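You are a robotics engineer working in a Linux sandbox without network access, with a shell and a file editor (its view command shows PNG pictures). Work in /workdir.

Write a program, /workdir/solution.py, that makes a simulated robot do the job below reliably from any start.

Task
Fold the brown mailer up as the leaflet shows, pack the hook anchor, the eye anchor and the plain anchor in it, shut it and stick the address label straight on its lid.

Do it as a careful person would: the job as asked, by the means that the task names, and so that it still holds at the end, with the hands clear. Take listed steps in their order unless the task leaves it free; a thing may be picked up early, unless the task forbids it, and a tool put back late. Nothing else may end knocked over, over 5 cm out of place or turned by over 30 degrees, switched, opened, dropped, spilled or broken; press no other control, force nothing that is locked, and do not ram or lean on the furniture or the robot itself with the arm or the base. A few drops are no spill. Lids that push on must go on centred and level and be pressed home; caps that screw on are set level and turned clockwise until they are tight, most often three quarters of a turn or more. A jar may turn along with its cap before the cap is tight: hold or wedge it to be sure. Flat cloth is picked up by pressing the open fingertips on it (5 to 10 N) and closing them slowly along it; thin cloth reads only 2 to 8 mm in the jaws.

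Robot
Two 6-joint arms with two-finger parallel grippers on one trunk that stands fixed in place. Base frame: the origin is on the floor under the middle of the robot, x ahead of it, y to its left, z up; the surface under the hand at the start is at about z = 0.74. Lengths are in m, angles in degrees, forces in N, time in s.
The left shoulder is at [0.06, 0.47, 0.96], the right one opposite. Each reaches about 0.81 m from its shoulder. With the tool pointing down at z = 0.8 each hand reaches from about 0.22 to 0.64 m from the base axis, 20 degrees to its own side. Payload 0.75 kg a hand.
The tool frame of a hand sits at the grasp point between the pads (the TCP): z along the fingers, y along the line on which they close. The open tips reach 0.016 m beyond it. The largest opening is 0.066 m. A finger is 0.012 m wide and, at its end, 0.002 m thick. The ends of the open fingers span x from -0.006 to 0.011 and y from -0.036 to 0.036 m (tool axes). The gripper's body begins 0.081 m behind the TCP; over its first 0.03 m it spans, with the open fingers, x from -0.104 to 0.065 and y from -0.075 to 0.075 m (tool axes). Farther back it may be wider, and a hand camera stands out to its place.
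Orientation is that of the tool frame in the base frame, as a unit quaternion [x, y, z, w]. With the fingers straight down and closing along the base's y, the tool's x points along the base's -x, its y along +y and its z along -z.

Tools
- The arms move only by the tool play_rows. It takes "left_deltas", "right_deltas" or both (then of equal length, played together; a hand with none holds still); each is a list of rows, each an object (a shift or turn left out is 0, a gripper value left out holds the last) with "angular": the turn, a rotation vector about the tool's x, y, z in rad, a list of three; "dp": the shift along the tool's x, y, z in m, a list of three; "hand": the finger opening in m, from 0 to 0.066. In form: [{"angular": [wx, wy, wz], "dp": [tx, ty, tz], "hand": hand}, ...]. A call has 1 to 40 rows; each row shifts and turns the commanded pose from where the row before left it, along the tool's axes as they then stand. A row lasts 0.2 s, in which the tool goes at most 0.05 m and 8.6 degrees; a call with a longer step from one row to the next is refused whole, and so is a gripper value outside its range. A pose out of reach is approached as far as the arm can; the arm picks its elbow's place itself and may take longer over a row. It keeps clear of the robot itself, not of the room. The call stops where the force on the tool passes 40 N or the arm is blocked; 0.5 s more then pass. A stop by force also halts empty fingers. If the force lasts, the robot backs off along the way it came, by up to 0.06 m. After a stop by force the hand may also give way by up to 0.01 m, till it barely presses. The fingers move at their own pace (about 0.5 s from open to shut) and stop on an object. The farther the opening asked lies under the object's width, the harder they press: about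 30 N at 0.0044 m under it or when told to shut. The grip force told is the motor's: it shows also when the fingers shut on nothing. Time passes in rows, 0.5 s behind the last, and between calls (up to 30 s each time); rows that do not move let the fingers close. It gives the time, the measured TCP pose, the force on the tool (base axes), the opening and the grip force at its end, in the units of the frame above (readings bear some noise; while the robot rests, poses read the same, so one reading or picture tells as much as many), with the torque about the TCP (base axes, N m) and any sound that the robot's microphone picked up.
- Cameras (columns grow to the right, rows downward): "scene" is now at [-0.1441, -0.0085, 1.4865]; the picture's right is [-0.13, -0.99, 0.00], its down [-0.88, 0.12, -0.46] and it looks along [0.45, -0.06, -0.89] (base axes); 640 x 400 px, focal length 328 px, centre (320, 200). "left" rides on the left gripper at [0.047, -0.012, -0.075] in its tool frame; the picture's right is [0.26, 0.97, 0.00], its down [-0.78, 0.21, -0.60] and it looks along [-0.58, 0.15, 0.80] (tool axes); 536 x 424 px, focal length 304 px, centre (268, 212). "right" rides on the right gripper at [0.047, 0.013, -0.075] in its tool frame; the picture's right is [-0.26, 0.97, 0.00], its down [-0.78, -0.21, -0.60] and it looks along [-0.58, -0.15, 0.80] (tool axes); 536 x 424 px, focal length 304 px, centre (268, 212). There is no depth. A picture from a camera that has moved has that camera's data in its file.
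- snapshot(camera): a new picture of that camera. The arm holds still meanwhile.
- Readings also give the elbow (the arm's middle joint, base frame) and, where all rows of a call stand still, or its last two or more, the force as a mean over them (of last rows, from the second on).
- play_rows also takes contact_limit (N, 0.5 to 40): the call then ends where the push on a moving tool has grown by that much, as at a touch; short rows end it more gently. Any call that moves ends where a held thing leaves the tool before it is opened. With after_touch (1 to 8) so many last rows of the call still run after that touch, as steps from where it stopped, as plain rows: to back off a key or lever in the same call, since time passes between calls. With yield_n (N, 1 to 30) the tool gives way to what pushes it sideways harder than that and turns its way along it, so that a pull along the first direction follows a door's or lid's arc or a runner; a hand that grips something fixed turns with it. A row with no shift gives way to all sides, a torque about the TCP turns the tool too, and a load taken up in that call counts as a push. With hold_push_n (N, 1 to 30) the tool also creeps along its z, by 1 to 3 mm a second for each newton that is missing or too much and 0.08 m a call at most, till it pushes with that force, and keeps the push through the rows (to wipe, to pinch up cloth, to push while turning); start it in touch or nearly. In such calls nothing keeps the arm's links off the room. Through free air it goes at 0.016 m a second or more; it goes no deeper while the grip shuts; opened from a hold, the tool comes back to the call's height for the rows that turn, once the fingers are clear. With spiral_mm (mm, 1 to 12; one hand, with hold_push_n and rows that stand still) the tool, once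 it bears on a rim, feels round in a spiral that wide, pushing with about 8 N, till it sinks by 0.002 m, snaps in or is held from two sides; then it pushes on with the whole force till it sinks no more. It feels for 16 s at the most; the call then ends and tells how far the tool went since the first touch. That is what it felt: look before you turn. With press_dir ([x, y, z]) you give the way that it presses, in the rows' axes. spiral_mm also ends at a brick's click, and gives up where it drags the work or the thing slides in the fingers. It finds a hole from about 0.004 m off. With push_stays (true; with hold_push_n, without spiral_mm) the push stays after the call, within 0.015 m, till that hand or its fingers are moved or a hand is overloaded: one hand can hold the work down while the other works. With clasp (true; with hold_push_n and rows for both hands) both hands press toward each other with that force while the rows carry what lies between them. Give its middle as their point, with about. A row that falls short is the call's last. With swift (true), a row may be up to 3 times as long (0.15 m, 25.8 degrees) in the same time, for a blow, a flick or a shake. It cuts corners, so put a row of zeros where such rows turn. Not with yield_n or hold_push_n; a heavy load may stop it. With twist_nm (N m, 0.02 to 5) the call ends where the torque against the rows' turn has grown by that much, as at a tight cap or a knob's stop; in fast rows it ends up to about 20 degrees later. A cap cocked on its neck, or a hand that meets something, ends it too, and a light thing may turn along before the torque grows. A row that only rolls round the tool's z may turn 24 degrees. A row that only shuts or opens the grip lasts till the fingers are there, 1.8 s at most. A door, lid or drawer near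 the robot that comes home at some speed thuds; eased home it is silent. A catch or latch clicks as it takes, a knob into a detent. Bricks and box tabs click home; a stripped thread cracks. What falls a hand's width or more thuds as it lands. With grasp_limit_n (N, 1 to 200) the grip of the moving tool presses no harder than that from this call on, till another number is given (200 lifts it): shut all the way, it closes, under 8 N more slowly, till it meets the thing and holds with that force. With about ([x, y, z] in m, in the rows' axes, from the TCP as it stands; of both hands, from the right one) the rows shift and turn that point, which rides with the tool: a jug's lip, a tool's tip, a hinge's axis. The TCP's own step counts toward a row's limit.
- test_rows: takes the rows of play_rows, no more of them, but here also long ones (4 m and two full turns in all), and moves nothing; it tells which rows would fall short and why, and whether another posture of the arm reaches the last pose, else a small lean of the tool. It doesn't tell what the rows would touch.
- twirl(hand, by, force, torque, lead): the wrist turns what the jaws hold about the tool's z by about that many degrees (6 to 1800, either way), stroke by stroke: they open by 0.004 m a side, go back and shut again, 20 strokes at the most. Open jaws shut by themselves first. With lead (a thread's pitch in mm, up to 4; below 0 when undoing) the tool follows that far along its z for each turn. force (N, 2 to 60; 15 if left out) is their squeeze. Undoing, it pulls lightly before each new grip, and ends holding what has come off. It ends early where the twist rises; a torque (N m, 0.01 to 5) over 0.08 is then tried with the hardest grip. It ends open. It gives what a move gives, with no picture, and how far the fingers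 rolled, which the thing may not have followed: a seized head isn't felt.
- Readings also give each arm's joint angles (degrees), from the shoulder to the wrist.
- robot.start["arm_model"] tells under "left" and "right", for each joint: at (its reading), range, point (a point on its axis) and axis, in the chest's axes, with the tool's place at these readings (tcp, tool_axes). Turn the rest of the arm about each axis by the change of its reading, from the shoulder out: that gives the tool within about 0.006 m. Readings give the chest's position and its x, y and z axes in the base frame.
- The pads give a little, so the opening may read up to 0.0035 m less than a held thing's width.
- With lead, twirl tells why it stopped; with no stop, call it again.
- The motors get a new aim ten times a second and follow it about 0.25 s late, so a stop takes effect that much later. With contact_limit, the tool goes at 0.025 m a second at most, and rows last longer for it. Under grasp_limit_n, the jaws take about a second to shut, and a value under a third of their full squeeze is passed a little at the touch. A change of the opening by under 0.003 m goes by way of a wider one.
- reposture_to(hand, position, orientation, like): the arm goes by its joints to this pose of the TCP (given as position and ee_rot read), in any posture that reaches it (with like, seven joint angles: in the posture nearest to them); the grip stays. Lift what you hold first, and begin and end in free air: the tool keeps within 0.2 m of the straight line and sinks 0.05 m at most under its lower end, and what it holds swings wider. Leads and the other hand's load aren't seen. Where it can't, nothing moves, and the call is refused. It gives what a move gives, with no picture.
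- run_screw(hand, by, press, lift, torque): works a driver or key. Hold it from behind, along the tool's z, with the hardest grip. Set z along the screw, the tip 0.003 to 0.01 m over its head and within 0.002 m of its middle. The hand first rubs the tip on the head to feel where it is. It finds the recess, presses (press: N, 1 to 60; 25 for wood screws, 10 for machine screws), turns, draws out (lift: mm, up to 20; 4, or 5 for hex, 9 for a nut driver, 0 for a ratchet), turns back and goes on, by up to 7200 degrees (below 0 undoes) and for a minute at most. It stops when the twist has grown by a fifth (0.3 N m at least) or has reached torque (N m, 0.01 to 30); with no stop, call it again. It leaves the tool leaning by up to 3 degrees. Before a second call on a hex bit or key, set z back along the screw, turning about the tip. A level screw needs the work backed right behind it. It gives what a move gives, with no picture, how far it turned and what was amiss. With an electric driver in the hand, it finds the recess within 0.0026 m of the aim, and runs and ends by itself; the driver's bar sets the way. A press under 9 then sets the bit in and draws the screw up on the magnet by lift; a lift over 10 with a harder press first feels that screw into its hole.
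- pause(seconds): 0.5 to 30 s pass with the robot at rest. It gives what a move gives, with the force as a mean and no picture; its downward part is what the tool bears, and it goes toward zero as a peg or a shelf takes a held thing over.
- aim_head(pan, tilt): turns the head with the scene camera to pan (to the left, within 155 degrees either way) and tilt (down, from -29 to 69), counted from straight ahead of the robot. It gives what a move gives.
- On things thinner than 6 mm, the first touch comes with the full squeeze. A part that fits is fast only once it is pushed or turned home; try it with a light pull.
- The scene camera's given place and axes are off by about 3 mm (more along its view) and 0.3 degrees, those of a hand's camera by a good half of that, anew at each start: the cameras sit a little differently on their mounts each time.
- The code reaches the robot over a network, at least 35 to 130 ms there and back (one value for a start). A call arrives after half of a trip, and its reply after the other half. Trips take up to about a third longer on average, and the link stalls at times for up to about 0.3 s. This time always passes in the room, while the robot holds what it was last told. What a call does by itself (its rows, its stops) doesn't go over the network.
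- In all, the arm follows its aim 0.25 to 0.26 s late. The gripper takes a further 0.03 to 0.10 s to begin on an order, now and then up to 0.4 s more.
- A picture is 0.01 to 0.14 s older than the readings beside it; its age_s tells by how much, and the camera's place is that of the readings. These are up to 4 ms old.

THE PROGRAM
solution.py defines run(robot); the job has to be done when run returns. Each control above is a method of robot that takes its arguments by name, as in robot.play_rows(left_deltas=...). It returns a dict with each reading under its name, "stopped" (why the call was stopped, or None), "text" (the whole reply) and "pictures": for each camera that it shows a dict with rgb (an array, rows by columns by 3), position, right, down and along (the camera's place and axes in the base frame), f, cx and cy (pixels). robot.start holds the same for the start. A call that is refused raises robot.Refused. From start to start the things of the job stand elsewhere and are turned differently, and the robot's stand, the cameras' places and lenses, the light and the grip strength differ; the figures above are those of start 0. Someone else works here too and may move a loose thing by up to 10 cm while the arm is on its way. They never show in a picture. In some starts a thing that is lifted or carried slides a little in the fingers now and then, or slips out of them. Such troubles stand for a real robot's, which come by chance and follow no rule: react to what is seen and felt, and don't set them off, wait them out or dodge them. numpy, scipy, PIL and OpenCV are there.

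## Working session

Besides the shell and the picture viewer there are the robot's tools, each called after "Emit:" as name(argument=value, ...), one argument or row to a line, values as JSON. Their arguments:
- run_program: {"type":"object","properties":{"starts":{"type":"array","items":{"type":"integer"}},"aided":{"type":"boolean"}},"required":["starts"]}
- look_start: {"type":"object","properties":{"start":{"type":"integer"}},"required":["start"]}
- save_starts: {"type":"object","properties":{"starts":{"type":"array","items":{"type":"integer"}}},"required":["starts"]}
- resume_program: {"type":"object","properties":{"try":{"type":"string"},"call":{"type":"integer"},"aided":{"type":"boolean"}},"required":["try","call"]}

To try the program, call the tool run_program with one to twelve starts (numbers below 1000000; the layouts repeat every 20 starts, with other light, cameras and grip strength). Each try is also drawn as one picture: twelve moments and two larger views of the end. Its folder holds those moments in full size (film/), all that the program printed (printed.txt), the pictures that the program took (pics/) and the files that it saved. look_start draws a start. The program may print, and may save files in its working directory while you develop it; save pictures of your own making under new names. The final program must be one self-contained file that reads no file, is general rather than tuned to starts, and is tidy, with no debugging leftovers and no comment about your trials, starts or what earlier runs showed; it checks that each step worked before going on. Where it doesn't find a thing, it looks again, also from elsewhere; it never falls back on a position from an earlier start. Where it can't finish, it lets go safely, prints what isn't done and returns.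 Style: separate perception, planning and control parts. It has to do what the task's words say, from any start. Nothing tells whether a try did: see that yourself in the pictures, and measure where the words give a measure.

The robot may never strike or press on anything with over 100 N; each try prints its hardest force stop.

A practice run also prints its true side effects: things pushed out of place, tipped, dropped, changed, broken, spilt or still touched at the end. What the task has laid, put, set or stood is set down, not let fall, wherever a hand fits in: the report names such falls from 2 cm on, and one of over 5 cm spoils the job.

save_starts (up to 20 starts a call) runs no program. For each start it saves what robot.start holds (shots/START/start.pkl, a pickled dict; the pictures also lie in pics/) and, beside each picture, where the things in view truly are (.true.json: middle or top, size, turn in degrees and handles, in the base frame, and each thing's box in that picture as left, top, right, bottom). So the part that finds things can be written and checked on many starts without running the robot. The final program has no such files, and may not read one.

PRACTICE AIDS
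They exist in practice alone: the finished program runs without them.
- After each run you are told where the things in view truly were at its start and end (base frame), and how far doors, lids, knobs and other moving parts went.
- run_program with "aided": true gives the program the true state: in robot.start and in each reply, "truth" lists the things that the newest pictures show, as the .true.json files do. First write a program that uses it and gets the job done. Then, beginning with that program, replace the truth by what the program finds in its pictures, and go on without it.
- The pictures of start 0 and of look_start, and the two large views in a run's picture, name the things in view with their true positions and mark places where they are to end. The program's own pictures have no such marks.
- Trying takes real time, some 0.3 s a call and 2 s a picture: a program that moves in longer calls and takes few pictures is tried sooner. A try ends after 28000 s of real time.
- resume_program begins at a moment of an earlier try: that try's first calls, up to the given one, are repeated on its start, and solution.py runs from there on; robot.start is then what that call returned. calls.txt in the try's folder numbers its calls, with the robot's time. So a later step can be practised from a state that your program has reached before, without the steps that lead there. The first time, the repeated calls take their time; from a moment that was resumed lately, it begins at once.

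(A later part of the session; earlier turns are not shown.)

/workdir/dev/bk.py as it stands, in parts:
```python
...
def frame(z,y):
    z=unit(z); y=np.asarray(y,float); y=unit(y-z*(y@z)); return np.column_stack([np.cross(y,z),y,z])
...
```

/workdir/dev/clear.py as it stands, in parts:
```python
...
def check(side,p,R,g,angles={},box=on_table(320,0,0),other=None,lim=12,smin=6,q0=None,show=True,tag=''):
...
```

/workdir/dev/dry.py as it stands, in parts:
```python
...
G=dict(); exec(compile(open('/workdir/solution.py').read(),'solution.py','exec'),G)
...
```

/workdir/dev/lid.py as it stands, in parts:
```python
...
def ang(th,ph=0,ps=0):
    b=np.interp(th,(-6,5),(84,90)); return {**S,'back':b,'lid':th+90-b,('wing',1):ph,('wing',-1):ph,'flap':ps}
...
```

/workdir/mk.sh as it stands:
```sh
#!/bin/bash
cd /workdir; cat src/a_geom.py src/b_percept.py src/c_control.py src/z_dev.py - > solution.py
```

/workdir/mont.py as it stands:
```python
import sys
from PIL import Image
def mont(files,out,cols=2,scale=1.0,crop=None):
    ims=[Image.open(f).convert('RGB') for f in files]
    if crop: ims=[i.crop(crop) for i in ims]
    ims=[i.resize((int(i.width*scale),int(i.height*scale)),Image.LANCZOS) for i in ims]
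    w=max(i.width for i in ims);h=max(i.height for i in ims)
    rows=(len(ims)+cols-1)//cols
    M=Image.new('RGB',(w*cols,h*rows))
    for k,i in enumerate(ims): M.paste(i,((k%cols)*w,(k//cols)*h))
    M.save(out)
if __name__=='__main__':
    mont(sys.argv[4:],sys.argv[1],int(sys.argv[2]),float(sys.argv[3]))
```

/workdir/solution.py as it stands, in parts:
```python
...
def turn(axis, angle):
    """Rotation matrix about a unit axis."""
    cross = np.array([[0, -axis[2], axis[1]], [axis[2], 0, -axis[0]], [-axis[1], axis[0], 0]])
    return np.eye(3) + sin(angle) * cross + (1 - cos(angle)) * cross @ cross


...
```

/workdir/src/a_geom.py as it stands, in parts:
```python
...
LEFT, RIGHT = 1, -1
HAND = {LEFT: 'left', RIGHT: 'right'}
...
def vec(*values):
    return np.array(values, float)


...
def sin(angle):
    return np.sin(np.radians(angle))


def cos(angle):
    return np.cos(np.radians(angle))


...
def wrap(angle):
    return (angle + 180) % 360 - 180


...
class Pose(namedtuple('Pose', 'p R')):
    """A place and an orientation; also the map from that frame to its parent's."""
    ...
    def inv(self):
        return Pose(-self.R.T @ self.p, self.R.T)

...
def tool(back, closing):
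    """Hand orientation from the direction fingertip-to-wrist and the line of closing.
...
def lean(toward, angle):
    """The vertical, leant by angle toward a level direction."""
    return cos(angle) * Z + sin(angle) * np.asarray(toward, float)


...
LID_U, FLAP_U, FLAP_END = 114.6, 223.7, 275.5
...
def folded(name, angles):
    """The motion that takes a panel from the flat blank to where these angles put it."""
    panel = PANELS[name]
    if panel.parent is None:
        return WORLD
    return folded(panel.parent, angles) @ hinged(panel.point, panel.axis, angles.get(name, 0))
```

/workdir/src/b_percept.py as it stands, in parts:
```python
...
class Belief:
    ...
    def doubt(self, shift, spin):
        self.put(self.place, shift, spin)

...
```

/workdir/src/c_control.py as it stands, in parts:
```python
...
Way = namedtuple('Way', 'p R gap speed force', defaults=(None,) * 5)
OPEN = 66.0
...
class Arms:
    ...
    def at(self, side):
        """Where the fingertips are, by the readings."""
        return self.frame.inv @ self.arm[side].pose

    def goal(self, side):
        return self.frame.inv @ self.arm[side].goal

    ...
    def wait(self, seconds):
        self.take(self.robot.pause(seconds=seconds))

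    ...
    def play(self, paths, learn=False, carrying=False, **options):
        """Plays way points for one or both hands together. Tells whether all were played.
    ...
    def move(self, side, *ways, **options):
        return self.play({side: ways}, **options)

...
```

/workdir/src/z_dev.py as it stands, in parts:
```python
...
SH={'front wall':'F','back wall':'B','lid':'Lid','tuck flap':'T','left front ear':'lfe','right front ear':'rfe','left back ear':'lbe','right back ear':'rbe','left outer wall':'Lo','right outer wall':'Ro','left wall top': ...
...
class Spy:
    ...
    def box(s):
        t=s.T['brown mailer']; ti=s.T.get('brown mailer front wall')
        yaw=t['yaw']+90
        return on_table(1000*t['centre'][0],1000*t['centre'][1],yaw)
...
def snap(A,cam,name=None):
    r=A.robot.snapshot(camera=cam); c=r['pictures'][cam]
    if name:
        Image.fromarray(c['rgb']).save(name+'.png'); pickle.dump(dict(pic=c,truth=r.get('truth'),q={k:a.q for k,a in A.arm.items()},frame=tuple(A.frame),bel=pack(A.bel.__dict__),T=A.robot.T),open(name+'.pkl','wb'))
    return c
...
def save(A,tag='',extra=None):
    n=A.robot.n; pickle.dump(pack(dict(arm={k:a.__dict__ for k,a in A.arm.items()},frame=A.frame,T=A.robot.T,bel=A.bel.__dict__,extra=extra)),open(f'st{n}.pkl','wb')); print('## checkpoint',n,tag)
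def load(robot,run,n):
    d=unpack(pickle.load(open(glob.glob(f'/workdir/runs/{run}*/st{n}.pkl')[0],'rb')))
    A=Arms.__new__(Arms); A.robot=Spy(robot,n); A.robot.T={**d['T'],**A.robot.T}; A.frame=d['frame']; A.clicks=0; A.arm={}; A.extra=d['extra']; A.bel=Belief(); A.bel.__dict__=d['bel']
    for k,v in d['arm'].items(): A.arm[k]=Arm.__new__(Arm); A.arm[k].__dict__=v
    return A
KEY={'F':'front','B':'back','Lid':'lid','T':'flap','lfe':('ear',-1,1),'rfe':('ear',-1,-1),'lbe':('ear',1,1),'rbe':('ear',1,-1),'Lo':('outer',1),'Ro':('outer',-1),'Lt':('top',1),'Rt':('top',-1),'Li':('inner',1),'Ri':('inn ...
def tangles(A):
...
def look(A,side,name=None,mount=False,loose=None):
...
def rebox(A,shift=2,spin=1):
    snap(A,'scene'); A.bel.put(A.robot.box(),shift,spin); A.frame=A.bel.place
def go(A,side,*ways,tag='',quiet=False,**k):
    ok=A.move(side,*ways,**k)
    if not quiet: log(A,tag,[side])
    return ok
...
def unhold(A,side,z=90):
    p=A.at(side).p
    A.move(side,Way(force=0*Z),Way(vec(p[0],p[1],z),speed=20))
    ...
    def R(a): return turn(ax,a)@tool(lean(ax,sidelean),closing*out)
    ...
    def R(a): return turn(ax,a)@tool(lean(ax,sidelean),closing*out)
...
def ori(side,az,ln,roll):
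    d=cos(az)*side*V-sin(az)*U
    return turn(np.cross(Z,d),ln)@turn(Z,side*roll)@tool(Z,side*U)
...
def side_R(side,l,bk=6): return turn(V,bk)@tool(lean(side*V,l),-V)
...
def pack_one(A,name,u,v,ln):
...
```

```bash
cd /workdir; cat >> src/z_dev.py <<'E'
def lid_angles(th,ph=0,ps=0):
    b=np.interp(th,(-6,5),(84,90)); return {'back':b,'lid':th+90-b,('wing',1):ph,('wing',-1):ph,'flap':ps}
def cur_th(A): a=tangles(A); return a['back']+a['lid']-90
def wing_grip(s,th,ph,ln=25):
    F=folded(('wing',s),lid_angles(th,ph)); return Pose(F(vec(LID_U+72,s*(87+28),1.5)),F.R@tool(cos(ln)*U+sin(ln)*s*V,-s*Z))
def back_of(T,d): return T.p-d*T.R[:,2]
def wings1(A):
    th=cur_th(A); G={s:wing_grip(s,th,0) for s in HAND}
    A.play({s:[Way(back_of(G[s],60)+20*s*V,G[s].R,OPEN)] for s in HAND},learn=True)
    A.bel.doubt(3,1)
    for s in HAND: look(A,s)
    A.play({s:[Way(back_of(G[s],40),G[s].R,40),Way(G[s].p,speed=15)] for s in HAND},learn=True)
    A.play({s:[Way(gap=0),Way(),Way()] for s in HAND}); log(A,'pinch',HAND)
    for r,l in ((20,20),(50,45),(85,50),(116,50),(116,50),(85,50),(58,85),(58,116),(58,116),(58,58)):
        A.play({s:[Way(*wing_grip(s,th,a),speed=5)] for s,a in ((RIGHT,r),(LEFT,l))}); log(A,str((r,l)),HAND)
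    A.play({s:[Way(gap=30),Way(),Way(back_of(wing_grip(s,th,58),50),speed=15)] for s in HAND}); snap(A,'scene','wings1'); log(A,'free')
def flap_grip(th,ps,dg=25):
    F=folded('flap',lid_angles(th,0,ps)); return Pose(F(vec(FLAP_U+24,-40,1.5)),F.R@tool(cos(dg)*U-sin(dg)*V,Z))
def flap1(A):
    side=RIGHT; th=cur_th(A); G=flap_grip(th,0)
    A.move(side,Way(vec(30,-130,200)),Way(vec(40,-120,235),G.R,OPEN),Way(back_of(G,40)),learn=True)
    go(A,side,Way(G.p,gap=40,speed=15),Way(gap=0),Way(),Way(),tag='pinch')
    for aa in ((15,30),(45,60),(75,90),(100,108)): go(A,side,*[Way(*flap_grip(th,a),speed=5) for a in aa],tag=str(aa[-1]))
    A.wait(3)
    go(A,side,*[Way(*flap_grip(th,a),speed=8) for a in (90,75,58)],Way(gap=30),Way(),Way(back_of(flap_grip(th,58),45),speed=15),tag='free')
    snap(A,'scene','flap1'); log(A)
def wedge(name,point,R,th,angles,grow=0):
    F=folded('lid',angles); loc=F.inv(folded(name,angles)(point)); g=max(loc[2]+2+grow,0)
    return Way(F(loc-g/2*Z),F.R@R,g,5)
def flap2(A):
    side=RIGHT; th=cur_th(A); R=tool(cos(20)*U-sin(20)*V,Z)
    W=lambda ps,r=36:wedge('flap',vec(FLAP_U+r,-15,-1),R,th,lid_angles(th,0,ps))
    w=W(52,40); b=-w.R[:,2]
    A.move(side,Way(A.goal(side).p+30*Z),Way(w.p+35*b,w.R,w.gap),Way(w.p+15*b,speed=10),learn=True)
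    for aa in ((52,65),(80,95),(110,130),(150,165)): go(A,side,*[W(a,np.interp(a,(52,95),(40,36))) for a in aa],tag=str(aa[-1]))
    go(A,side,Way(gap=4),Way(),Way(),tag='squeeze'); A.wait(8); log(A)
    go(A,side,*[W(a) for a in (150,130,110,90)],Way(W(90).p+30*b,speed=15),tag='free'); snap(A,'scene','flap2'); log(A)
def wings2(A):
    th=cur_th(A)
    W=lambda s,ph,d=35:wedge(('wing',s),vec(LID_U+56,s*(87+d),-1),tool(cos(62)*U+sin(62)*s*V,-s*Z),th,lid_angles(th,ph))
    w={s:W(s,52,39) for s in HAND}
    A.play({s:[Way(vec(40,s*170,215)),Way(w[s].p-45*w[s].R[:,2],w[s].R,OPEN)] for s in HAND},learn=True)
    for s in HAND: look(A,s)
    A.play({s:[Way(w[s].p-15*w[s].R[:,2],w[s].R,w[s].gap,10)] for s in HAND},learn=True)
    for aa in ((52,65),(80,95),(110,130),(150,165)): A.play({s:[W(s,a,np.interp(a,(52,95),(39,35))) for a in aa] for s in HAND}); log(A,str(aa[-1]),HAND)
    A.play({s:[Way(gap=4),Way(),Way()] for s in HAND}); log(A,'squeeze',HAND); A.wait(8); log(A)
    A.play({s:[W(s,a) for a in (150,130,110,90)]+[Way(W(s,90).p-40*w[s].R[:,2],speed=15)] for s in HAND}); snap(A,'scene','wings2'); log(A,'free')
def log(A,tag='',sides=()):
    s=A.robot; o=f'{s.n} {tag}'
    for side in sides:
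        p=A.at(side).p; e=p-A.goal(side).p; F=A.frame.R.T@A.arm[side].felt
        o+=f" {HAND[side][0]}({p[0]:.0f},{p[1]:.0f},{p[2]:.0f}) e({e[0]:.0f},{e[1]:.0f},{e[2]:.0f}) F({F[0]:.0f},{F[1]:.0f},{F[2]:.0f}) w{A.arm[side].width:.1f}"
    d=tangles(A); done=min(d.get(('inner',1),0),d.get(('inner',-1),0))>80
    o+=" | "+" ".join(f"{v}{'=' if 'brown mailer '+k in s.seen else '~'}{d[KEY[v]]:.0f}" for k,v in SH.items() if abs(d.get(KEY[v],0))>1.5 and (not done or v in('B','Lid','T','lw','rw')))
    if 'brown mailer' in s.seen:
        t=s.T['brown mailer']; c=A.frame.inv(1000*vec(*t['centre'])); o+=f" box({c[0]:.0f},{c[1]:.0f},{c[2]:.0f} y{wrap(t['yaw']+90-A.frame.yaw):.0f} t{t['tilt']})"
    print(o)
E
./mk.sh <<'E'
def run(robot):
    A=load(robot,'045',223)
    A.play({s:[Way(vec(20,s*200,180),ori(s,0,10,0),OPEN)] for s in HAND})
    wings1(A); save(A,'wings1')
    A.move(LEFT,Way(vec(20,220,200),ori(LEFT,0,30,0)))
    flap1(A); save(A,'flap1')
    flap2(A); save(A,'flap2')
    wings2(A); A.wait(5); snap(A,'scene'); log(A); save(A,'wings2')
E
python3 dev/dry.py | grep -v 'tab \['
```

```text
time 98
```

Emit:
resume_program(
  try="045_start18",
  call=223,
  aided=true,
)

```text
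start 18: the program ran to its end; ended at 629 s after 51 calls; force stops 0; side effects: none; picture: runs/047_start18/film.png
truly, at the start (base frame, m): brown mailer middle [0.323, -0.007, 0.741], turned -89.0 degrees; hook anchor middle [0.396, -0.319, 0.755], turned -90.0 degrees; brown mailer inside top [0.327, -0.006, 0.743], turned -89.0 degrees; eye anchor middle [0.461, -0.319, 0.755], turned -90.0 degrees; plain anchor middle [0.527, -0.3, 0.756], turned -90.0 degrees; address label middle [0.493, 0.302, 0.815], turned -59.0 degrees; brown mailer left outer wall middle [0.321, 0.121, 0.741], turned to -0.0 degrees (shut 90.0, open 0.0); brown mailer left wall top middle [0.321, 0.153, 0.741], turned to 0.0 degrees (shut 90.0, open 0.0); brown mailer left back ear middle [0.406, 0.114, 0.741], turned to 0.0 degrees (shut 90.0, open 0.0); brown mailer left inner wall middle [0.321, 0.185, 0.741], turned to 0.0 degrees (shut 90.0, open 0.0); brown mailer left front ear middle [0.237, 0.112, 0.741], turned to -0.0 degrees (shut 90.0, open 0.0); brown mailer back wall middle [0.408, -0.006, 0.741], turned to -0.0 degrees (shut 90.0, open 0.0); brown mailer front wall middle [0.237, -0.007, 0.741], turned to 0.0 degrees (shut 90.0, open 0.0); brown mailer left lid wing middle [0.492, 0.104, 0.741], turned to 0.0 degrees (shut 90.0, open 0.0); brown mailer lid middle [0.492, -0.005, 0.741], turned to -0.0 degrees (shut 90.0, open 0.0); brown mailer right inner wall middle [0.325, -0.198, 0.741], turned to 0.0 degrees (shut 90.0, open 0.0)
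truly, at the end (base frame, m): brown mailer middle [0.429, 0.041, 0.741], turned -110.0 degrees; hook anchor middle [0.458, -0.003, 0.753], turned -113.0 degrees; brown mailer inside top [0.433, 0.039, 0.743], turned -110.0 degrees; eye anchor middle [0.405, 0.015, 0.753], turned -114.0 degrees; plain anchor middle [0.451, 0.076, 0.752], turned -115.0 degrees; address label middle [0.493, 0.302, 0.815], turned -59.0 degrees; brown mailer left lid wing middle [0.502, 0.115, 0.857], turned to 70.2 degrees (shut 90.0, open 0.0); brown mailer right lid wing middle [0.439, -0.067, 0.856], turned to 59.9 degrees (shut 90.0, open 0.0); brown mailer left wall top middle [0.461, 0.131, 0.8], turned to 83.8 degrees (shut 90.0, open 0.0); brown mailer left front ear middle [0.429, 0.142, 0.771], turned to 89.5 degrees (shut 90.0, open 0.0); brown mailer left inner wall middle [0.459, 0.127, 0.772], turned to 95.4 degrees (shut 90.0, open 0.0); brown mailer left outer wall middle [0.462, 0.134, 0.771], turned to 89.5 degrees (shut 90.0, open 0.0); brown mailer right wall top middle [0.397, -0.049, 0.8], turned to 84.2 degrees (shut 90.0, open 0.0); brown mailer lid middle [0.489, 0.019, 0.854], turned to -0.7 degrees (shut 90.0, open 0.0); brown mailer tuck flap middle [0.483, 0.021, 0.932], turned to 29.1 degrees (shut 90.0, open 0.0); brown mailer right back ear middle [0.428, -0.06, 0.771], turned to 89.5 degrees (shut 90.0, open 0.0)
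truly, parts that move: brown mailer left outer wall turns from 90 (shut) to 0 (open) degrees: -0 at the start, -0 to 89.5 on the way, 89.5 at the end; brown mailer left wall top turns from 90 (shut) to 0 (open) degrees: 0 at the start, 0 to 84.1 on the way, 83.8 at the end; brown mailer left back ear turns from 90 (shut) to 0 (open) degrees: 0 at the start, 0 to 89.5 on the way, 89.5 at the end; brown mailer left inner wall turns from 90 (shut) to 0 (open) degrees: 0 at the start, 0 to 95.4 on the way, 95.4 at the end; brown mailer left front ear turns from 90 (shut) to 0 (open) degrees: -0 at the start, -0 to 89.5 on the way, 89.5 at the end; brown mailer back wall turns from 90 (shut) to 0 (open) degrees: -0 at the start, -0 to 86 on the way, 86 at the end; brown mailer front wall turns from 90 (shut) to 0 (open) degrees: 0 at the start, 0 to 86.6 on the way, 86.5 at the end; brown mailer left lid wing turns from 90 (shut) to 0 (open) degrees: 0 at the start, -5.1 to 118.3 on the way, 70.2 at the end
0,1,-2) F(8,9,-3) w2.1 | B~84 lw=62 rw=55 box(-3,5,1 y-3 t0)
241 free | B~84 lw=62 rw=55 box(-3,5,0 y-3 t0)
## checkpoint 241 wings1
244 pinch r(77,-39,188) e(-1,1,-4) F(-5,-4,2) w1.9 | B=84 Lid=-2 lw=62 rw=55 box(-6,3,0 y-1 t0)
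245 30 r(65,-35,188) e(-1,5,-1) F(8,8,0) w1.7 | B=84 Lid=6 T=20 lw=62 rw=55 box(7,5,0 y1 t0)
246 60 r(59,-34,183) e(3,6,1) F(0,0,3) w1.9 | B=84 Lid=8 T=49 lw=62 rw=55 box(15,7,1 y-1 t0)
247 90 r(52,-33,173) e(1,7,2) F(1,2,4) w1.9 | B=84 Lid=9 T=78 lw=62 rw=55 box(16,7,1 y0 t0)
248 108 r(53,-32,166) e(1,8,3) F(-4,-5,5) w1.9 | B=84 Lid=9 T=97 lw=62 rw=55 box(17,7,1 y-1 t0)
250 free r(31,-55,213) e(6,4,5) F(6,6,-5) w29.6 | B=84 T=55 lw=62 rw=55 box(16,4,0 y-2 t0)
251  | B=84 T=55 lw=62 rw=55 box(16,4,0 y-2 t0)
## checkpoint 251 flap1
253 65 r(59,-15,184) e(-1,0,-4) F(12,11,1) w37.4 | B=84 Lid=2 T=55 lw=62 rw=55 box(16,4,0 y-2 t0)
254 95 r(58,-13,177) e(2,2,8) F(10,7,6) w40.3 | B=84 Lid=5 T=58 lw=62 rw=55 box(16,4,0 y-2 t0)
255 130 r(70,-12,176) e(12,3,28) F(-0,-2,15) w33.3 | B=84 Lid=2 T=48 lw=62 rw=55 box(16,4,0 y-2 t0)
256 165 r(85,-13,170) e(20,2,36) F(5,1,19) w15.9 | B=84 T=24 lw=62 rw=55 box(16,4,0 y-2 t0)
257 squeeze r(78,-19,141) e(12,-4,7) F(-8,-8,1) w4.0 | B=86 T=8 lw=62 rw=55 box(10,4,0 y-1 t0)
258  | B=86 T=10 lw=62 rw=55 box(10,4,0 y-1 t0)
259 free r(62,-27,196) e(2,-2,-4) F(0,1,-5) w39.1 | B=86 T=29 lw=62 rw=55 box(10,4,0 y-1 t0)
260  | B=86 T=29 lw=62 rw=55 box(10,4,0 y-1 t0)
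## checkpoint 260 flap2
262 look l 0.36 53 tipshift [0. 0. 0.] box-true [-9.7 -4.   0.7] 0.9
263 look r 0.63 20 tipshift [0. 0. 0.] box-true [-9.7 -4.   0.7] 0.9
265 65 l(49,105,116) e(1,-0,-0) F(-8,6,3) w37.0 r(51,-104,116) e(2,1,0) F(-8,-5,4) w37.4 | B~86 T~29 lw=62 rw=75 box(10,4,0 y-1 t0)
266 95 l(54,93,116) e(7,7,-0) F(-8,10,4) w38.5 r(55,-93,117) e(8,-6,0) F(-8,-10,4) w38.4 | B~86 Lid=-2 T=29 lw=72 rw=90 box(11,4,1 y-1 t0)
267 130 l(73,91,113) e(22,24,-2) F(-12,20,6) w35.4 r(74,-91,114) e(23,-25,-1) F(-10,-19,6) w31.4 | B~86 Lid=6 T~29 lw=86 rw=91 box(19,8,10 y-4 t10)
268 165 l(98,92,113) e(39,38,-3) F(-9,23,6) w23.8 r(88,-89,113) e(29,-35,-3) F(-14,-25,9) w14.8 | B~86 Lid=9 T=29 lw=92 rw=90 box(38,19,12 y-12 t12)
269 squeeze l(101,92,113) e(42,38,-2) F(-6,20,6) w22.3 r(89,-87,114) e(30,-34,-2) F(-9,-21,7) w2.8 | B~86 Lid=6 T=29 lw=95 rw=91 box(41,23,9 y-15 t9)
270  | B~86 Lid=6 T=29 lw=96 rw=91 box(42,25,8 y-16 t8)
272 free | B~86 T=29 lw=70 rw=60 box(47,53,0 y-21 t0)
274  | B~86 T=29 lw=70 rw=60 box(47,53,0 y-21 t0)
## checkpoint 274 wings2
```

```bash
cd /workdir; head -18 runs/047_start18/printed.txt | cut -c1-200; python3 mont.py v/b.png 2 1 runs/047_start18/wings1.png runs/047_start18/flap1.png runs/047_start18/v262.png runs/047_start18/v263.png
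```

```text
226 look l 0.51 84 tipshift [ 5.1 -3.1 -0.2] box-true [2.3 2.  0.7] -1.1
227 look r 0.45 48 tipshift [0. 0. 0.] box-true [2.3 2.  0.7] -1.1
229 pinch l(69,113,131) e(-1,-2,0) F(-11,7,-0) w2.0 r(69,-113,129) e(-1,2,-1) F(-10,-3,0) w2.1 | B~84 box(-3,-2,1 y0 t0)
230 (20, 20) l(61,111,131) e(0,-2,-1) F(12,-9,-0) w2.0 r(61,-113,130) e(0,0,-2) F(11,5,-1) w2.1 | B~84 lw=20 rw=19 box(-2,-1,1 y-1 t0)
231 (50, 45) l(50,104,133) e(-1,-3,-0) F(9,-9,-0) w2.0 r(50,-107,131) e(1,-2,-2) F(8,4,-4) w2.1 | B~84 lw=46 rw=48 box(-3,0,1 y-2 t0)
232 (85, 50) l(50,104,135) e(1,-1,2) F(-5,4,-4) w2.0 r(44,-92,133) e(1,-2,-1) F(-7,-10,-2) w2.1 | B~85 lw=53 rw=82 box(-2,5,1 y-3 t1)
233 (116, 50) l(50,105,135) e(1,0,2) F(-3,5,-2) w2.0 r(48,-80,133) e(2,-5,-1) F(-8,-14,-0) w2.1 | B~84 lw=53 rw=115 box(-2,6,1 y-3 t1)
234 (116, 50) l(50,106,135) e(1,1,2) F(-3,4,-2) w2.0 r(48,-80,133) e(2,-5,-1) F(-8,-12,-1) w2.1 | B~84 lw=53 rw=115 box(-2,6,1 y-3 t1)
235 (85, 50) l(50,106,135) e(1,1,2) F(-2,4,-2) w2.0 r(44,-91,133) e(2,-1,-1) F(8,10,-2) w2.1 | B~84 lw=53 rw=83 box(-3,6,1 y-3 t1)
236 (58, 85) l(42,88,134) e(-0,-1,0) F(-7,10,0) w2.0 r(47,-100,132) e(-0,2,-2) F(7,9,-4) w2.1 | B~84 lw=88 rw=55 box(-4,6,1 y-3 t0)
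237 (58, 116) l(44,72,134) e(-1,-3,0) F(-8,12,-0) w2.1 r(46,-100,132) e(-0,2,-2) F(7,10,-4) w2.1 | B~84 lw=118 rw=56 box(-4,5,1 y-3 t0)
238 (58, 116) l(44,72,134) e(-1,-3,0) F(-7,12,-0) w2.0 r(46,-100,132) e(-1,2,-2) F(7,9,-4) w2.1 | B~84 lw=118 rw=56 box(-5,5,1 y-3 t0)
239 (58, 58) l(48,100,134) e(1,-2,0) F(8,-11,-1) w2.0 r(47,-101,131) e(-0,1,-2) F(8,9,-3) w2.1 | B~84 lw=62 rw=55 box(-3,5,1 y-3 t0)
241 free | B~84 lw=62 rw=55 box(-3,5,0 y-3 t0)
## checkpoint 241 wings1
244 pinch r(77,-39,188) e(-1,1,-4) F(-5,-4,2) w1.9 | B=84 Lid=-2 lw=62 rw=55 box(-6,3,0 y-1 t0)
245 30 r(65,-35,188) e(-1,5,-1) F(8,8,0) w1.7 | B=84 Lid=6 T=20 lw=62 rw=55 box(7,5,0 y1 t0)
246 60 r(59,-34,183) e(3,6,1) F(0,0,3) w1.9 | B=84 Lid=8 T=49 lw=62 rw=55 box(15,7,1 y-1 t0)
```

View /workdir/v/b.png

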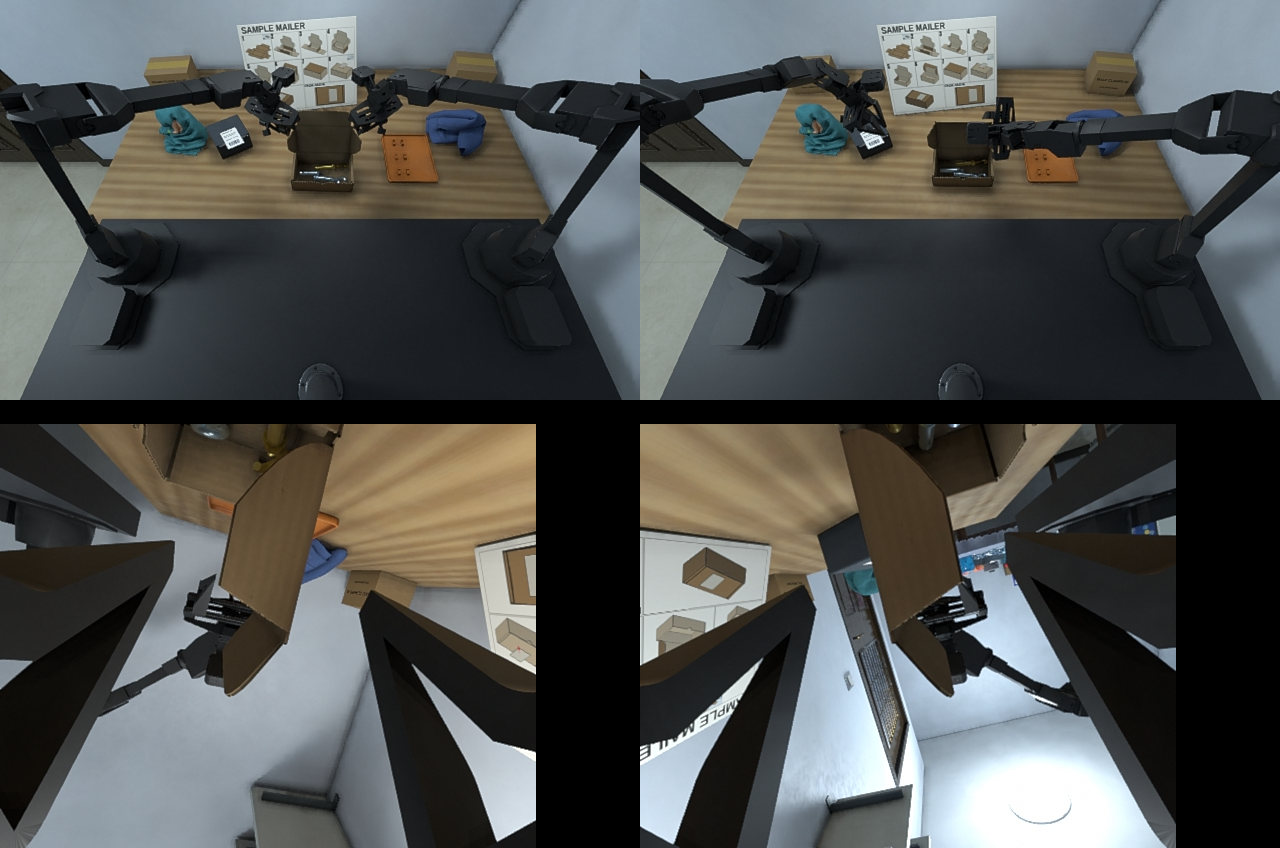

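```bash
cd /workdir; cat >> src/z_dev.py <<'E'
def hold_wall(A,s,u=-25,force=12):
    R=side_R(s,30,0)
    A.move(s,Way(vec(u,s*135,130),R,0,None,0*Z),Way(vec(u,s*100,72),speed=15),learn=True)
    go(A,s,Way(vec(u,s*96,60),speed=4),Way(force=-force*Z),tag='hold')
def wedge(name,point,R,angles,room):
    F=folded('lid',angles); loc=F.inv(folded(name,angles)(point)); g=max(loc[2]+room,0)
    return Way(F(loc-g/2*Z),F.R@R,g,5)
def flap2(A):
    side=RIGHT; th=cur_th(A); R=tool(cos(20)*U-sin(20)*V,Z)
    W=lambda ps,r=35:wedge('flap',vec(FLAP_U+r,-15,-1),R,lid_angles(th,0,ps),np.interp(ps,(100,150),(9,2)))
    w=W(52,37); b=-w.R[:,2]
    A.move(side,Way(A.goal(side).p+30*Z),Way(w.p+35*b,w.R,w.gap),Way(w.p+15*b,speed=10),learn=True)
    for aa in ((52,65),(80,95),(110,130),(150,165)): go(A,side,*[W(a,np.interp(a,(52,95),(37,35))) for a in aa],tag=str(aa[-1]))
    go(A,side,Way(gap=4),Way(),Way(),tag='squeeze'); A.wait(8); log(A)
    go(A,side,*[W(a) for a in (150,130,110,90)],Way(W(90).p+30*b,speed=15),tag='free'); snap(A,'scene','flap2'); log(A)
def wings2(A):
    th=cur_th(A)
    W=lambda s,ph,d=34:wedge(('wing',s),vec(LID_U+56,s*(87+d),-1),tool(cos(62)*U+sin(62)*s*V,-s*Z),lid_angles(th,ph),np.interp(ph,(100,150),(9,2)))
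    w={s:W(s,55,35) for s in HAND}
    A.play({s:[Way(vec(40,s*180,200),ori(s,0,40,0)),Way(w[s].p-45*w[s].R[:,2],w[s].R,OPEN)] for s in HAND},learn=True)
    for s in HAND: snap(A,HAND[s],f'w2{HAND[s]}')
    A.play({s:[Way(w[s].p-15*w[s].R[:,2],w[s].R,w[s].gap,10)] for s in HAND},learn=True)
    for aa in ((55,65),(80,95),(110,130),(150,165)): A.play({s:[W(s,a) for a in aa] for s in HAND}); log(A,str(aa[-1]),HAND)
    A.play({s:[Way(gap=4),Way(),Way()] for s in HAND}); log(A,'squeeze',HAND); A.wait(8); log(A)
    A.play({s:[W(s,a) for a in (150,130,110,90)]+[Way(W(s,90).p-40*w[s].R[:,2],speed=15)] for s in HAND}); snap(A,'scene','wings2'); log(A,'free')
def shut(A):
    side=RIGHT
    def W(th,o=0,a=80): return Way(folded('lid',lid_angles(th))(vec(LID_U+a,-20,-o)),tool(lean(-V,25)+U*np.interp(th,(0,60),(0.25,0)),-V),0,8)
    w=W(-6,25)
    A.move(side,Way(vec(70,-150,190),w.R,0),Way(vec(105,-100,190)),w._replace(speed=20),learn=True)
    for aa in (((-6,12),(10,8)),((25,3),),((35,0),),((50,0),),((62,0),),((72,0),),((82,0),),((90,0),)): go(A,side,*[W(*a) for a in aa],tag=str(aa[-1]))
    go(A,side,Way(force=-15*Z),Way(),tag='press'); A.wait(5)
    go(A,side,Way(force=0*Z),Way(A.goal(side).p+15*Z,speed=5),Way(vec(-20,-130,150)),tag='free')
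E
./mk.sh <<'E'
def run(robot):
    A=load(robot,'047',241); rebox(A)
    hold_wall(A,LEFT)
    flap1(A); save(A,'flap1')
    flap2(A); unhold(A,LEFT,110); rebox(A); save(A,'flap2')
    wings2(A); rebox(A); log(A); save(A,'wings2')
    hold_wall(A,LEFT)
    shut(A); unhold(A,LEFT,110); A.wait(5); snap(A,'scene','shut'); log(A); save(A,'shut')
E
python3 dev/dry.py | grep -v 'tab \['
```

```text
joint 6 run:1180 hold_wall:1147 send:676 rows:670 [-25. 100.  72.] [  43.   25.  108.   42.   32. -169.]
joint 4 run:1180 hold_wall:1148 send:676 rows:670 [-25.  96.  60.] [  44.   27.  107.   44.   31. -171.]
joint 4 run:1182 unhold:827 send:676 rows:670 [-25.  96.  60.] [  44.   27.  107.   44.   31. -171.]
joint 6 run:1184 hold_wall:1147 send:676 rows:670 [-25. 100.  72.] [  43.   25.  108.   42.   32. -169.]
joint 4 run:1184 hold_wall:1148 send:676 rows:670 [-25.  96.  60.] [  44.   27.  107.   44.   31. -171.]
joint 4 run:1185 unhold:827 send:676 rows:670 [-25.  96.  60.] [  44.   27.  107.   44.   31. -171.]
time 114
```

```bash
cd /workdir; sed -i 's/    R=side_R(s,30,0)$/    R=ori(s,0,30,-70)/' src/z_dev.py solution.py; python3 dev/dry.py | grep -v 'tab \['; cat > /tmp/t.py <<'E'
exec(open('/workdir/dev/lid.py').read().split("print('flap')")[0])
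def ori(side,az,ln,roll):
    d=cos(az)*side*V-sin(az)*U
    return turn(np.cross(Z,d),ln)@turn(Z,side*roll)@tool(Z,side*U)
for A in (ang(-6,60,55),ang(30,90,100),ang(60,90,100)): check(1,vec(-25,96,60),ori(1,0,30,-70),0,A,box,lim=25,q0=vec(40,25,107,40,30,-150))
E
python3 /tmp/t.py
```

```text
time 112
 [-25.  96.  60.] q [  44   28  106   43   32 -151] front:finger=25 ear-+:finger=8 wing+:finger=10 outer+:finger=4 top+:finger=4 inner+:finger=6 feeder=23
 [-25.  96.  60.] q [  44   28  106   43   32 -151] front:finger=25 lid:rail=14 flap:finger=15 ear-+:finger=8 wing+:finger=7 outer+:finger=4 top+:finger=4 inner+:finger=6 feeder=23
 [-25.  96.  60.] q [  44   28  106   43   32 -151] front:finger=25 lid:finger=5 flap:finger=8 ear-+:finger=8 wing+:finger=4 outer+:finger=4 top+:finger=4 inner+:finger=6 feeder=23
```

Emit:
resume_program(
  try="047_start18",
  call=241,
  aided=true,
)

```text
start 18: the program ran to its end; ended at 660 s after 53 calls; force stops 0; side effects: none; picture: runs/048_start18/film.png
truly, at the start (base frame, m): brown mailer middle [0.323, -0.007, 0.741], turned -89.0 degrees; hook anchor middle [0.396, -0.319, 0.755], turned -90.0 degrees; brown mailer inside top [0.327, -0.006, 0.743], turned -89.0 degrees; eye anchor middle [0.461, -0.319, 0.755], turned -90.0 degrees; plain anchor middle [0.527, -0.3, 0.756], turned -90.0 degrees; address label middle [0.493, 0.302, 0.815], turned -59.0 degrees; brown mailer left outer wall middle [0.321, 0.121, 0.741], turned to -0.0 degrees (shut 90.0, open 0.0); brown mailer left wall top middle [0.321, 0.153, 0.741], turned to 0.0 degrees (shut 90.0, open 0.0); brown mailer left back ear middle [0.406, 0.114, 0.741], turned to 0.0 degrees (shut 90.0, open 0.0); brown mailer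 left inner wall middle [0.321, 0.185, 0.741], turned to 0.0 degrees (shut 90.0, open 0.0); brown mailer left front ear middle [0.237, 0.112, 0.741], turned to -0.0 degrees (shut 90.0, open 0.0); brown mailer back wall middle [0.408, -0.006, 0.741], turned to -0.0 degrees (shut 90.0, open 0.0); brown mailer front wall middle [0.237, -0.007, 0.741], turned to 0.0 degrees (shut 90.0, open 0.0); brown mailer left lid wing middle [0.492, 0.104, 0.741], turned to 0.0 degrees (shut 90.0, open 0.0); brown mailer lid middle [0.492, -0.005, 0.741], turned to -0.0 degrees (shut 90.0, open 0.0); brown mailer right inner wall middle [0.325, -0.198, 0.741], turned to 0.0 degrees (shut 90.0, open 0.0)
truly, at the end (base frame, m): brown mailer middle [0.303, 0.001, 0.741], turned -113.0 degrees; hook anchor middle [0.328, -0.045, 0.753], turned -120.0 degrees; brown mailer inside top [0.306, 0.0, 0.743], turned -113.0 degrees; eye anchor middle [0.272, -0.017, 0.754], turned -118.0 degrees; plain anchor middle [0.335, 0.03, 0.752], turned -110.0 degrees; address label middle [0.493, 0.302, 0.815], turned -59.0 degrees; brown mailer left lid wing middle [0.365, 0.064, 0.854], turned to 102.1 degrees (shut 90.0, open 0.0); brown mailer left wall top middle [0.341, 0.089, 0.8], turned to 83.2 degrees (shut 90.0, open 0.0); brown mailer left outer wall middle [0.342, 0.092, 0.771], turned to 89.6 degrees (shut 90.0, open 0.0); brown mailer left inner wall middle [0.339, 0.085, 0.772], turned to 96.0 degrees (shut 90.0, open 0.0); brown mailer right lid wing middle [0.299, -0.087, 0.854], turned to 102.5 degrees (shut 90.0, open 0.0); brown mailer tuck flap middle [0.335, -0.012, 0.929], turned to 34.3 degrees (shut 90.0, open 0.0); brown mailer lid middle [0.351, -0.02, 0.854], turned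 to 1.3 degrees (shut 90.0, open 0.0); brown mailer right wall top middle [0.265, -0.086, 0.8], turned to 84.0 degrees (shut 90.0, open 0.0); brown mailer right back ear middle [0.293, -0.098, 0.769], turned to 89.5 degrees (shut 90.0, open 0.0); brown mailer back wall middle [0.354, -0.021, 0.771], turned to 91.3 degrees (shut 90.0, open 0.0)
truly, parts that move: brown mailer left outer wall turns from 90 (shut) to 0 (open) degrees: -0 at the start, -0 to 89.6 on the way, 89.6 at the end; brown mailer left wall top turns from 90 (shut) to 0 (open) degrees: 0 at the start, 0 to 84.1 on the way, 83.2 at the end; brown mailer left back ear turns from 90 (shut) to 0 (open) degrees: 0 at the start, 0 to 89.5 on the way, 89.4 at the end; brown mailer left inner wall turns from 90 (shut) to 0 (open) degrees: 0 at the start, 0 to 96 on the way, 96 at the end; brown mailer left front ear turns from 90 (shut) to 0 (open) degrees: -0 at the start, -0 to 89.5 on the way, 89.5 at the end; brown mailer back wall turns from 90 (shut) to 0 (open) degrees: -0 at the start, -0 to 91.3 on the way, 91.3 at the end; brown mailer front wall turns from 90 (shut) to 0 (open) degrees: 0 at the start, 0 to 86.6 on the way, 86.5 at the end; brown mailer left lid wing turns from 90 (shut) to 0 (open) degrees: 0 at the start, -5.1 to 172 on the way, 102.1 at the end
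 lw=62 rw=55 box(10,0,0 y0 t0)
258 165 r(86,-13,169) e(21,2,34) F(-4,-8,16) w17.3 | B=84 Lid=-4 T=28 lw=62 rw=55 box(10,0,0 y0 t0)
259 squeeze r(79,-17,142) e(14,-2,6) F(4,3,4) w4.5 | B=85 T=10 lw=62 rw=55 box(9,1,0 y0 t0)
260  | B=85 T=11 lw=62 rw=55 box(8,1,0 y0 t0)
261 free r(66,-27,198) e(3,-2,-2) F(4,6,-3) w45.5 | B=85 T=32 lw=62 rw=55 box(8,1,0 y0 t0)
262  | B=85 T=32 lw=62 rw=55 box(8,1,0 y0 t0)
## checkpoint 264 flap2
269 65 l(57,104,115) e(2,-0,-1) F(-9,6,3) w41.0 r(58,-104,116) e(2,-0,0) F(-6,-5,2) w40.1 | B~85 T=32 lw=65 rw=76 box(0,0,0 y0 t0)
270 95 l(55,87,114) e(2,1,-2) F(-9,8,4) w45.2 r(57,-89,116) e(4,-3,-0) F(-7,-7,4) w45.1 | B~85 T=32 lw=92 rw=103 box(-1,-0,0 y0 t0)
271 130 l(58,71,114) e(4,4,-2) F(-10,7,3) w34.3 r(55,-68,116) e(1,-1,0) F(-8,-7,3) w34.1 | B=85 Lid=-2 T=32 lw=121 rw=131 box(0,0,0 y0 t0)
272 165 l(64,58,113) e(2,3,-3) F(-6,6,4) w15.3 r(63,-55,114) e(1,-1,-1) F(-3,-4,2) w11.9 | B=85 T=32 lw=156 rw=168 box(0,-2,0 y-1 t0)
273 squeeze l(63,57,112) e(2,2,-3) F(-11,7,4) w5.6 r(62,-55,114) e(0,-1,-2) F(-3,-5,2) w7.3 | B=85 T=32 lw=172 rw=172 box(-4,-4,0 y0 t0)
274  | B=85 T=32 lw=172 rw=172 box(-3,-4,0 y0 t0)
276 free | B~85 T=32 lw=103 rw=103 box(-2,-3,0 y-1 t0)
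277  | B~85 T=32 lw=103 rw=103 box(0,0,0 y0 t0)
## checkpoint 277 wings2
279 hold l(-30,105,48) e(-5,9,-12) F(1,-2,2) w0.0 | B~85 T=32 lw=103 rw=103 box(0,0,0 y0 t0)
281 (10, 8) r(58,-22,136) e(6,-2,-4) F(15,11,-2) w0.0 | B=85 Lid=6 T=32 lw=103 rw=103 box(-13,2,0 y-5 t0)
282 (25, 3) r(34,-21,133) e(7,-1,-1) F(11,9,-1) w0.0 | B=91 Lid=9 T=32 lw=103 rw=103 box(-17,2,0 y-6 t0)
283 (35, 0) r(21,-20,127) e(9,-0,1) F(11,10,-2) w0.0 | B=91 Lid=10 T=32 lw=103 rw=103 box(-28,4,0 y-10 t0)
284 (50, 0) r(5,-19,115) e(8,1,3) F(10,9,-1) w0.0 | B=91 Lid=13 T=32 lw=102 rw=103 box(-42,6,0 y-11 t0)
285 (62, 0) r(-7,-17,102) e(7,3,3) F(9,8,-2) w0.0 | B=91 Lid=11 T=32 lw=102 rw=103 box(-66,10,0 y-15 t0)
286 (72, 0) r(-11,-17,91) e(8,3,5) F(3,-2,5) w0.0 | B=91 Lid=13 T=32 lw=102 rw=103 box(-67,10,0 y-15 t0)
287 (82, 0) r(-11,-16,87) e(12,4,15) F(1,-7,16) w0.0 | B=91 Lid=13 T=32 lw=102 rw=102 box(-68,10,0 y-16 t0)
288 (90, 0) r(-9,-13,88) e(14,7,26) F(-4,-13,25) w0.0 | B=91 Lid=13 T=34 lw=102 rw=102 box(-67,12,1 y-15 t0)
289 press r(-9,-14,87) e(15,6,26) F(-5,-9,33) w0.0 | B=91 Lid=13 T=34 lw=102 rw=102 box(-67,12,1 y-15 t0)
291 free r(-15,-126,155) e(5,4,5) F(7,7,-2) w0.0 | B=91 T=34 lw=102 rw=102 box(-84,9,0 y-20 t0)
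294  | B=91 T=34 lw=102 rw=102 box(-84,9,0 y-20 t0)
## checkpoint 294 shut
```

```bash
cd /workdir; head -14 runs/048_start18/printed.txt | cut -c1-200
```

```text
244 hold l(-24,98,59) e(1,2,-1) F(-0,-1,12) w0.0 | B~84 lw=62 rw=55 box(0,0,0 y0 t0)
246 pinch r(78,-39,187) e(-1,1,-4) F(3,2,4) w1.8 | B=84 lw=62 rw=55 box(0,0,0 y0 t0)
247 30 r(64,-38,187) e(-2,2,-3) F(7,8,1) w1.7 | B=84 Lid=4 T=22 lw=62 rw=55 box(1,1,0 y1 t0)
248 60 r(57,-36,182) e(0,4,0) F(-0,-1,2) w2.1 | B=84 Lid=4 T=52 lw=62 rw=55 box(1,1,1 y1 t0)
249 90 r(50,-34,172) e(-1,6,1) F(0,1,4) w2.0 | B~84 Lid=9 T=78 lw=62 rw=55 box(10,3,1 y1 t0)
250 108 r(50,-34,166) e(-2,6,3) F(-5,-6,5) w2.0 | B~84 Lid=10 T=96 lw=62 rw=55 box(12,4,1 y1 t0)
252 free r(27,-56,213) e(2,3,5) F(5,7,-3) w29.8 | B=84 T=54 lw=62 rw=55 box(10,0,0 y0 t0)
253  | B=84 T=54 lw=62 rw=55 box(10,0,0 y0 t0)
## checkpoint 253 flap1
255 65 r(62,-15,181) e(-1,0,-5) F(15,14,1) w42.9 | B=84 T=54 lw=62 rw=55 box(10,0,0 y0 t0)
256 95 r(62,-14,173) e(2,1,4) F(11,9,4) w45.9 | B=84 T=54 lw=62 rw=55 box(10,0,0 y0 t0)
257 130 r(70,-13,171) e(11,2,23) F(3,-0,17) w35.4 | B=84 T=44 lw=62 rw=55 box(10,0,0 y0 t0)
258 165 r(86,-13,169) e(21,2,34) F(-4,-8,16) w17.3 | B=84 Lid=-4 T=28 lw=62 rw=55 box(10,0,0 y0 t0)
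259 squeeze r(79,-17,142) e(14,-2,6) F(4,3,4) w4.5 | B=85 T=10 lw=62 rw=55 box(9,1,0 y0 t0)
```

```bash
cd /workdir; cat >> src/z_dev.py <<'E'
def wings1(A):
    th=cur_th(A); G={s:wing_grip(s,th,0) for s in HAND}
    A.play({s:[Way(back_of(G[s],60)+20*s*V,G[s].R,OPEN)] for s in HAND},learn=True)
    A.bel.doubt(3,1)
    for s in HAND: look(A,s)
    A.play({s:[Way(back_of(G[s],40),G[s].R,40),Way(G[s].p,speed=15)] for s in HAND},learn=True)
    A.play({s:[Way(gap=0),Way(),Way(),Way(force=-6*Z)]+[Way(*wing_grip(s,th,x[s<0]),speed=5) for x in ((20,20),(45,50),(50,85),(50,116),(50,116),(50,85),(85,58),(116,58),(116,58),(85,58),(58,58))] for s in HAND}); log(A,'rolled',HAND)
    A.play({s:[Way(gap=30,force=0*Z),Way(),Way(back_of(wing_grip(s,th,58),50),speed=15)] for s in HAND}); snap(A,'scene','wings1'); log(A,'free')
def flap1(A):
    side=RIGHT; th=cur_th(A); G=flap_grip(th,0)
    A.move(side,Way(vec(30,-130,200)),Way(vec(40,-120,235),G.R,OPEN),Way(back_of(G,40)),learn=True)
    go(A,side,Way(G.p,gap=40,speed=15),Way(gap=0),Way(),Way(),Way(force=-7*Z),tag='pinch')
    for aa in ((15,30,45,60),(75,90,100,108)): go(A,side,*[Way(*flap_grip(th,a),speed=5) for a in aa],tag=str(aa[-1]))
    A.wait(3)
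    go(A,side,*[Way(*flap_grip(th,a),speed=8) for a in (90,75,58)],Way(gap=30,force=0*Z),Way(),Way(back_of(flap_grip(th,58),45),speed=15),tag='free')
    snap(A,'scene','flap1'); log(A)
def flap2(A):
    side=RIGHT; th=cur_th(A); R=tool(cos(20)*U-sin(20)*V,Z)
    W=lambda ps,r=34:wedge('flap',vec(FLAP_U+r,-15,-1),R,lid_angles(th,0,ps),np.interp(ps,(110,150),(15,2)))
    w=W(52,35); b=-w.R[:,2]
    A.move(side,Way(A.goal(side).p+30*Z),Way(w.p+35*b,w.R,w.gap),Way(w.p+15*b,speed=10),learn=True)
    for aa in ((52,65),(80,95),(110,130),(150,165)): go(A,side,*[W(a) for a in aa],tag=str(aa[-1]))
    go(A,side,Way(gap=4),Way(),Way(),tag='squeeze'); A.wait(5); log(A)
    go(A,side,*[W(a) for a in (150,130,110,90)],Way(W(90).p+30*b,speed=15),tag='free'); snap(A,'scene','flap2'); log(A)
def shut(A):
    side=RIGHT; th0=cur_th(A)
    def W(th,inn,o=0):
        F=folded('lid',lid_angles(th)); c=F(vec(FLAP_U+1.5-inn,0,0)); R=turn(V,-np.interp(th,(-6,40,80),(-12,8,25)))@tool(lean(-V,15),-U)
        return Way(c-o*R[:,2]+np.interp(th,(-6,40,80),(-6,-2,4))*U,R,30,6)
    A.move(side,Way(vec(70,-150,200),W(th0,0).R,30),W(th0,0,25)._replace(speed=25),learn=True)
    for aa in (((th0,5),),((10,7),),((25,8),),((40,8),),((52,8),),((64,8),),((72,8),),((79,8),)):
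        go(A,side,*[W(th,0,-i) for th,i in aa],tag=str(aa[-1]))
    snap(A,'scene','tucked')
    R=tool(lean(-V,20),-U)
    go(A,side,Way(A.goal(side).p+12*Z+10*U,speed=5),Way(vec(-35,0,95),R,0,8),tag='over')
    go(A,side,Way(vec(-35,0,60),speed=5),Way(force=-15*Z),Way(),tag='press'); A.wait(5)
    go(A,side,Way(force=0*Z),Way(A.goal(side).p+15*Z,speed=5),Way(vec(-20,-130,150)),tag='free')
E
./mk.sh <<'E'
def run(robot):
    A=load(robot,'045',192)
    A.move(LEFT,Way(vec(-8,270,170)))
    A.move(RIGHT,Way(vec(-30,-200,130)),Way(vec(20,-300,130),tool(Z,-U)))
    rebox(A)
    for n,a in (('hook',(29,14,25)),('eye',(-14,14,0)),('plain',(8,35,13))):
        pack_one(A,n,*a)
    A.play({s:[Way(vec(20,s*200,180),ori(s,0,10,0),OPEN)] for s in HAND}); rebox(A); save(A,'packed')
    wings1(A); rebox(A); save(A,'wings1')
    A.move(LEFT,Way(vec(20,220,200),ori(LEFT,0,30,0)))
    flap1(A); save(A,'flap1')
    flap2(A); rebox(A); save(A,'flap2')
    wings2(A); rebox(A); log(A); save(A,'wings2')
    A.move(LEFT,Way(vec(20,220,200),ori(LEFT,0,30,0)))
    shut(A); A.wait(5); snap(A,'scene','shut'); log(A); save(A,'shut')
E
python3 dev/dry.py | grep -v 'tab \['
```

```text
hook [  11.  -304.    14.4] -90.0 8
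eye [  76.  -304.    14.4] -90.0 8
plain [ 142.  -285.    15.4] -90.0 5
REACH run:1229 shut:1207 send:676 rows:670 [ 75.1  -6.5 192.7] None
tray 2 run:1221 pack_one:1075 send:676 rows:670 [  11. -279.   36.] 
tray -15 run:1221 pack_one:1076 send:676 rows:670 [  11. -279.   19.] 
tray -23 run:1221 pack_one:1077 send:676 rows:670 [  11. -279.   11.] 
tray -17 run:1221 pack_one:1079 send:676 rows:670 [  11. -279.   18.] 
time 140Traceback (most recent call last):
  File "/workdir/dev/dry.py", line 39, in <module>
    try: G['run'](F)
         ~~~~~~~~^^^
  File "solution.py", line 1229, in run
    shut(A); A.wait(5); snap(A,'scene','shut'); log(A); save(A,'shut')
    ~~~~^^^
  File "solution.py", line 1207, in shut
    A.move(side,Way(vec(70,-150,200),W(th0,0).R,30),W(th0,0,25)._replace(speed=25),learn=True)
    ~~~~~~^^^^^^^^^^^^^^^^^^^^^^^^^^^^^^^^^^^^^^^^^^^^^^^^^^^^^^^^^^^^^^^^^^^^^^^^^^^^^^^^^^^^
  File "solution.py", line 712, in move
    return self.play({side: ways}, **options)
           ~~~~~~~~~^^^^^^^^^^^^^^^^^^^^^^^^^
  File "solution.py", line 700, in play
    stop = self.send([{side: full[side][i] for side in sides} for i in range(first, count)],
                     **options)
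  File "solution.py", line 676, in send
    rows = [(index, row) for index, leg in enumerate(legs) for row in self.rows(leg)]
                                                                      ~~~~~~~~~^^^^^
  File "solution.py", line 670, in rows
    rows[-1][side] = self.arm[side].row_to(goal, gap + share * (way.gap - gap),
                     ~~~~~~~~~~~~~~~~~~~~~^^^^^^^^^^^^^^^^^^^^^^^^^^^^^^^^^^^^^
                                           force + share * (way.force - force))
                                           ^^^^^^^^^^^^^^^^^^^^^^^^^^^^^^^^^^^^
  File "/workdir/dev/dry.py", line 31, in row_to
    r=row0(self,goal,gap,force)
  File "solution.py", line 593, in row_to
    raise Failed(f'a pose is out of the {self.name} arm\'s reach')
Failed: a pose is out of the right arm's reach
```

```bash
cd /workdir; sed -i 's/c=F(vec(FLAP_U+1.5-inn,0,0)); R=turn(V,-np.interp(th,(-6,40,80),(-12,8,25)))@tool(lean(-V,15),-U)/c=F(vec(FLAP_U+1.5-inn,-10,0)); R=turn(V,-np.interp(th,(-6,40,80),(-8,8,25)))@tool(lean(-V,22),-U)/' src/z_dev.py solution.py; python3 dev/dry.py | grep -v 'tab \[' | tail -3
```

```text
tray -23 run:1221 pack_one:1077 send:676 rows:670 [  11. -279.   11.] 
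tray -17 run:1221 pack_one:1079 send:676 rows:670 [  11. -279.   18.] 
time 174
```

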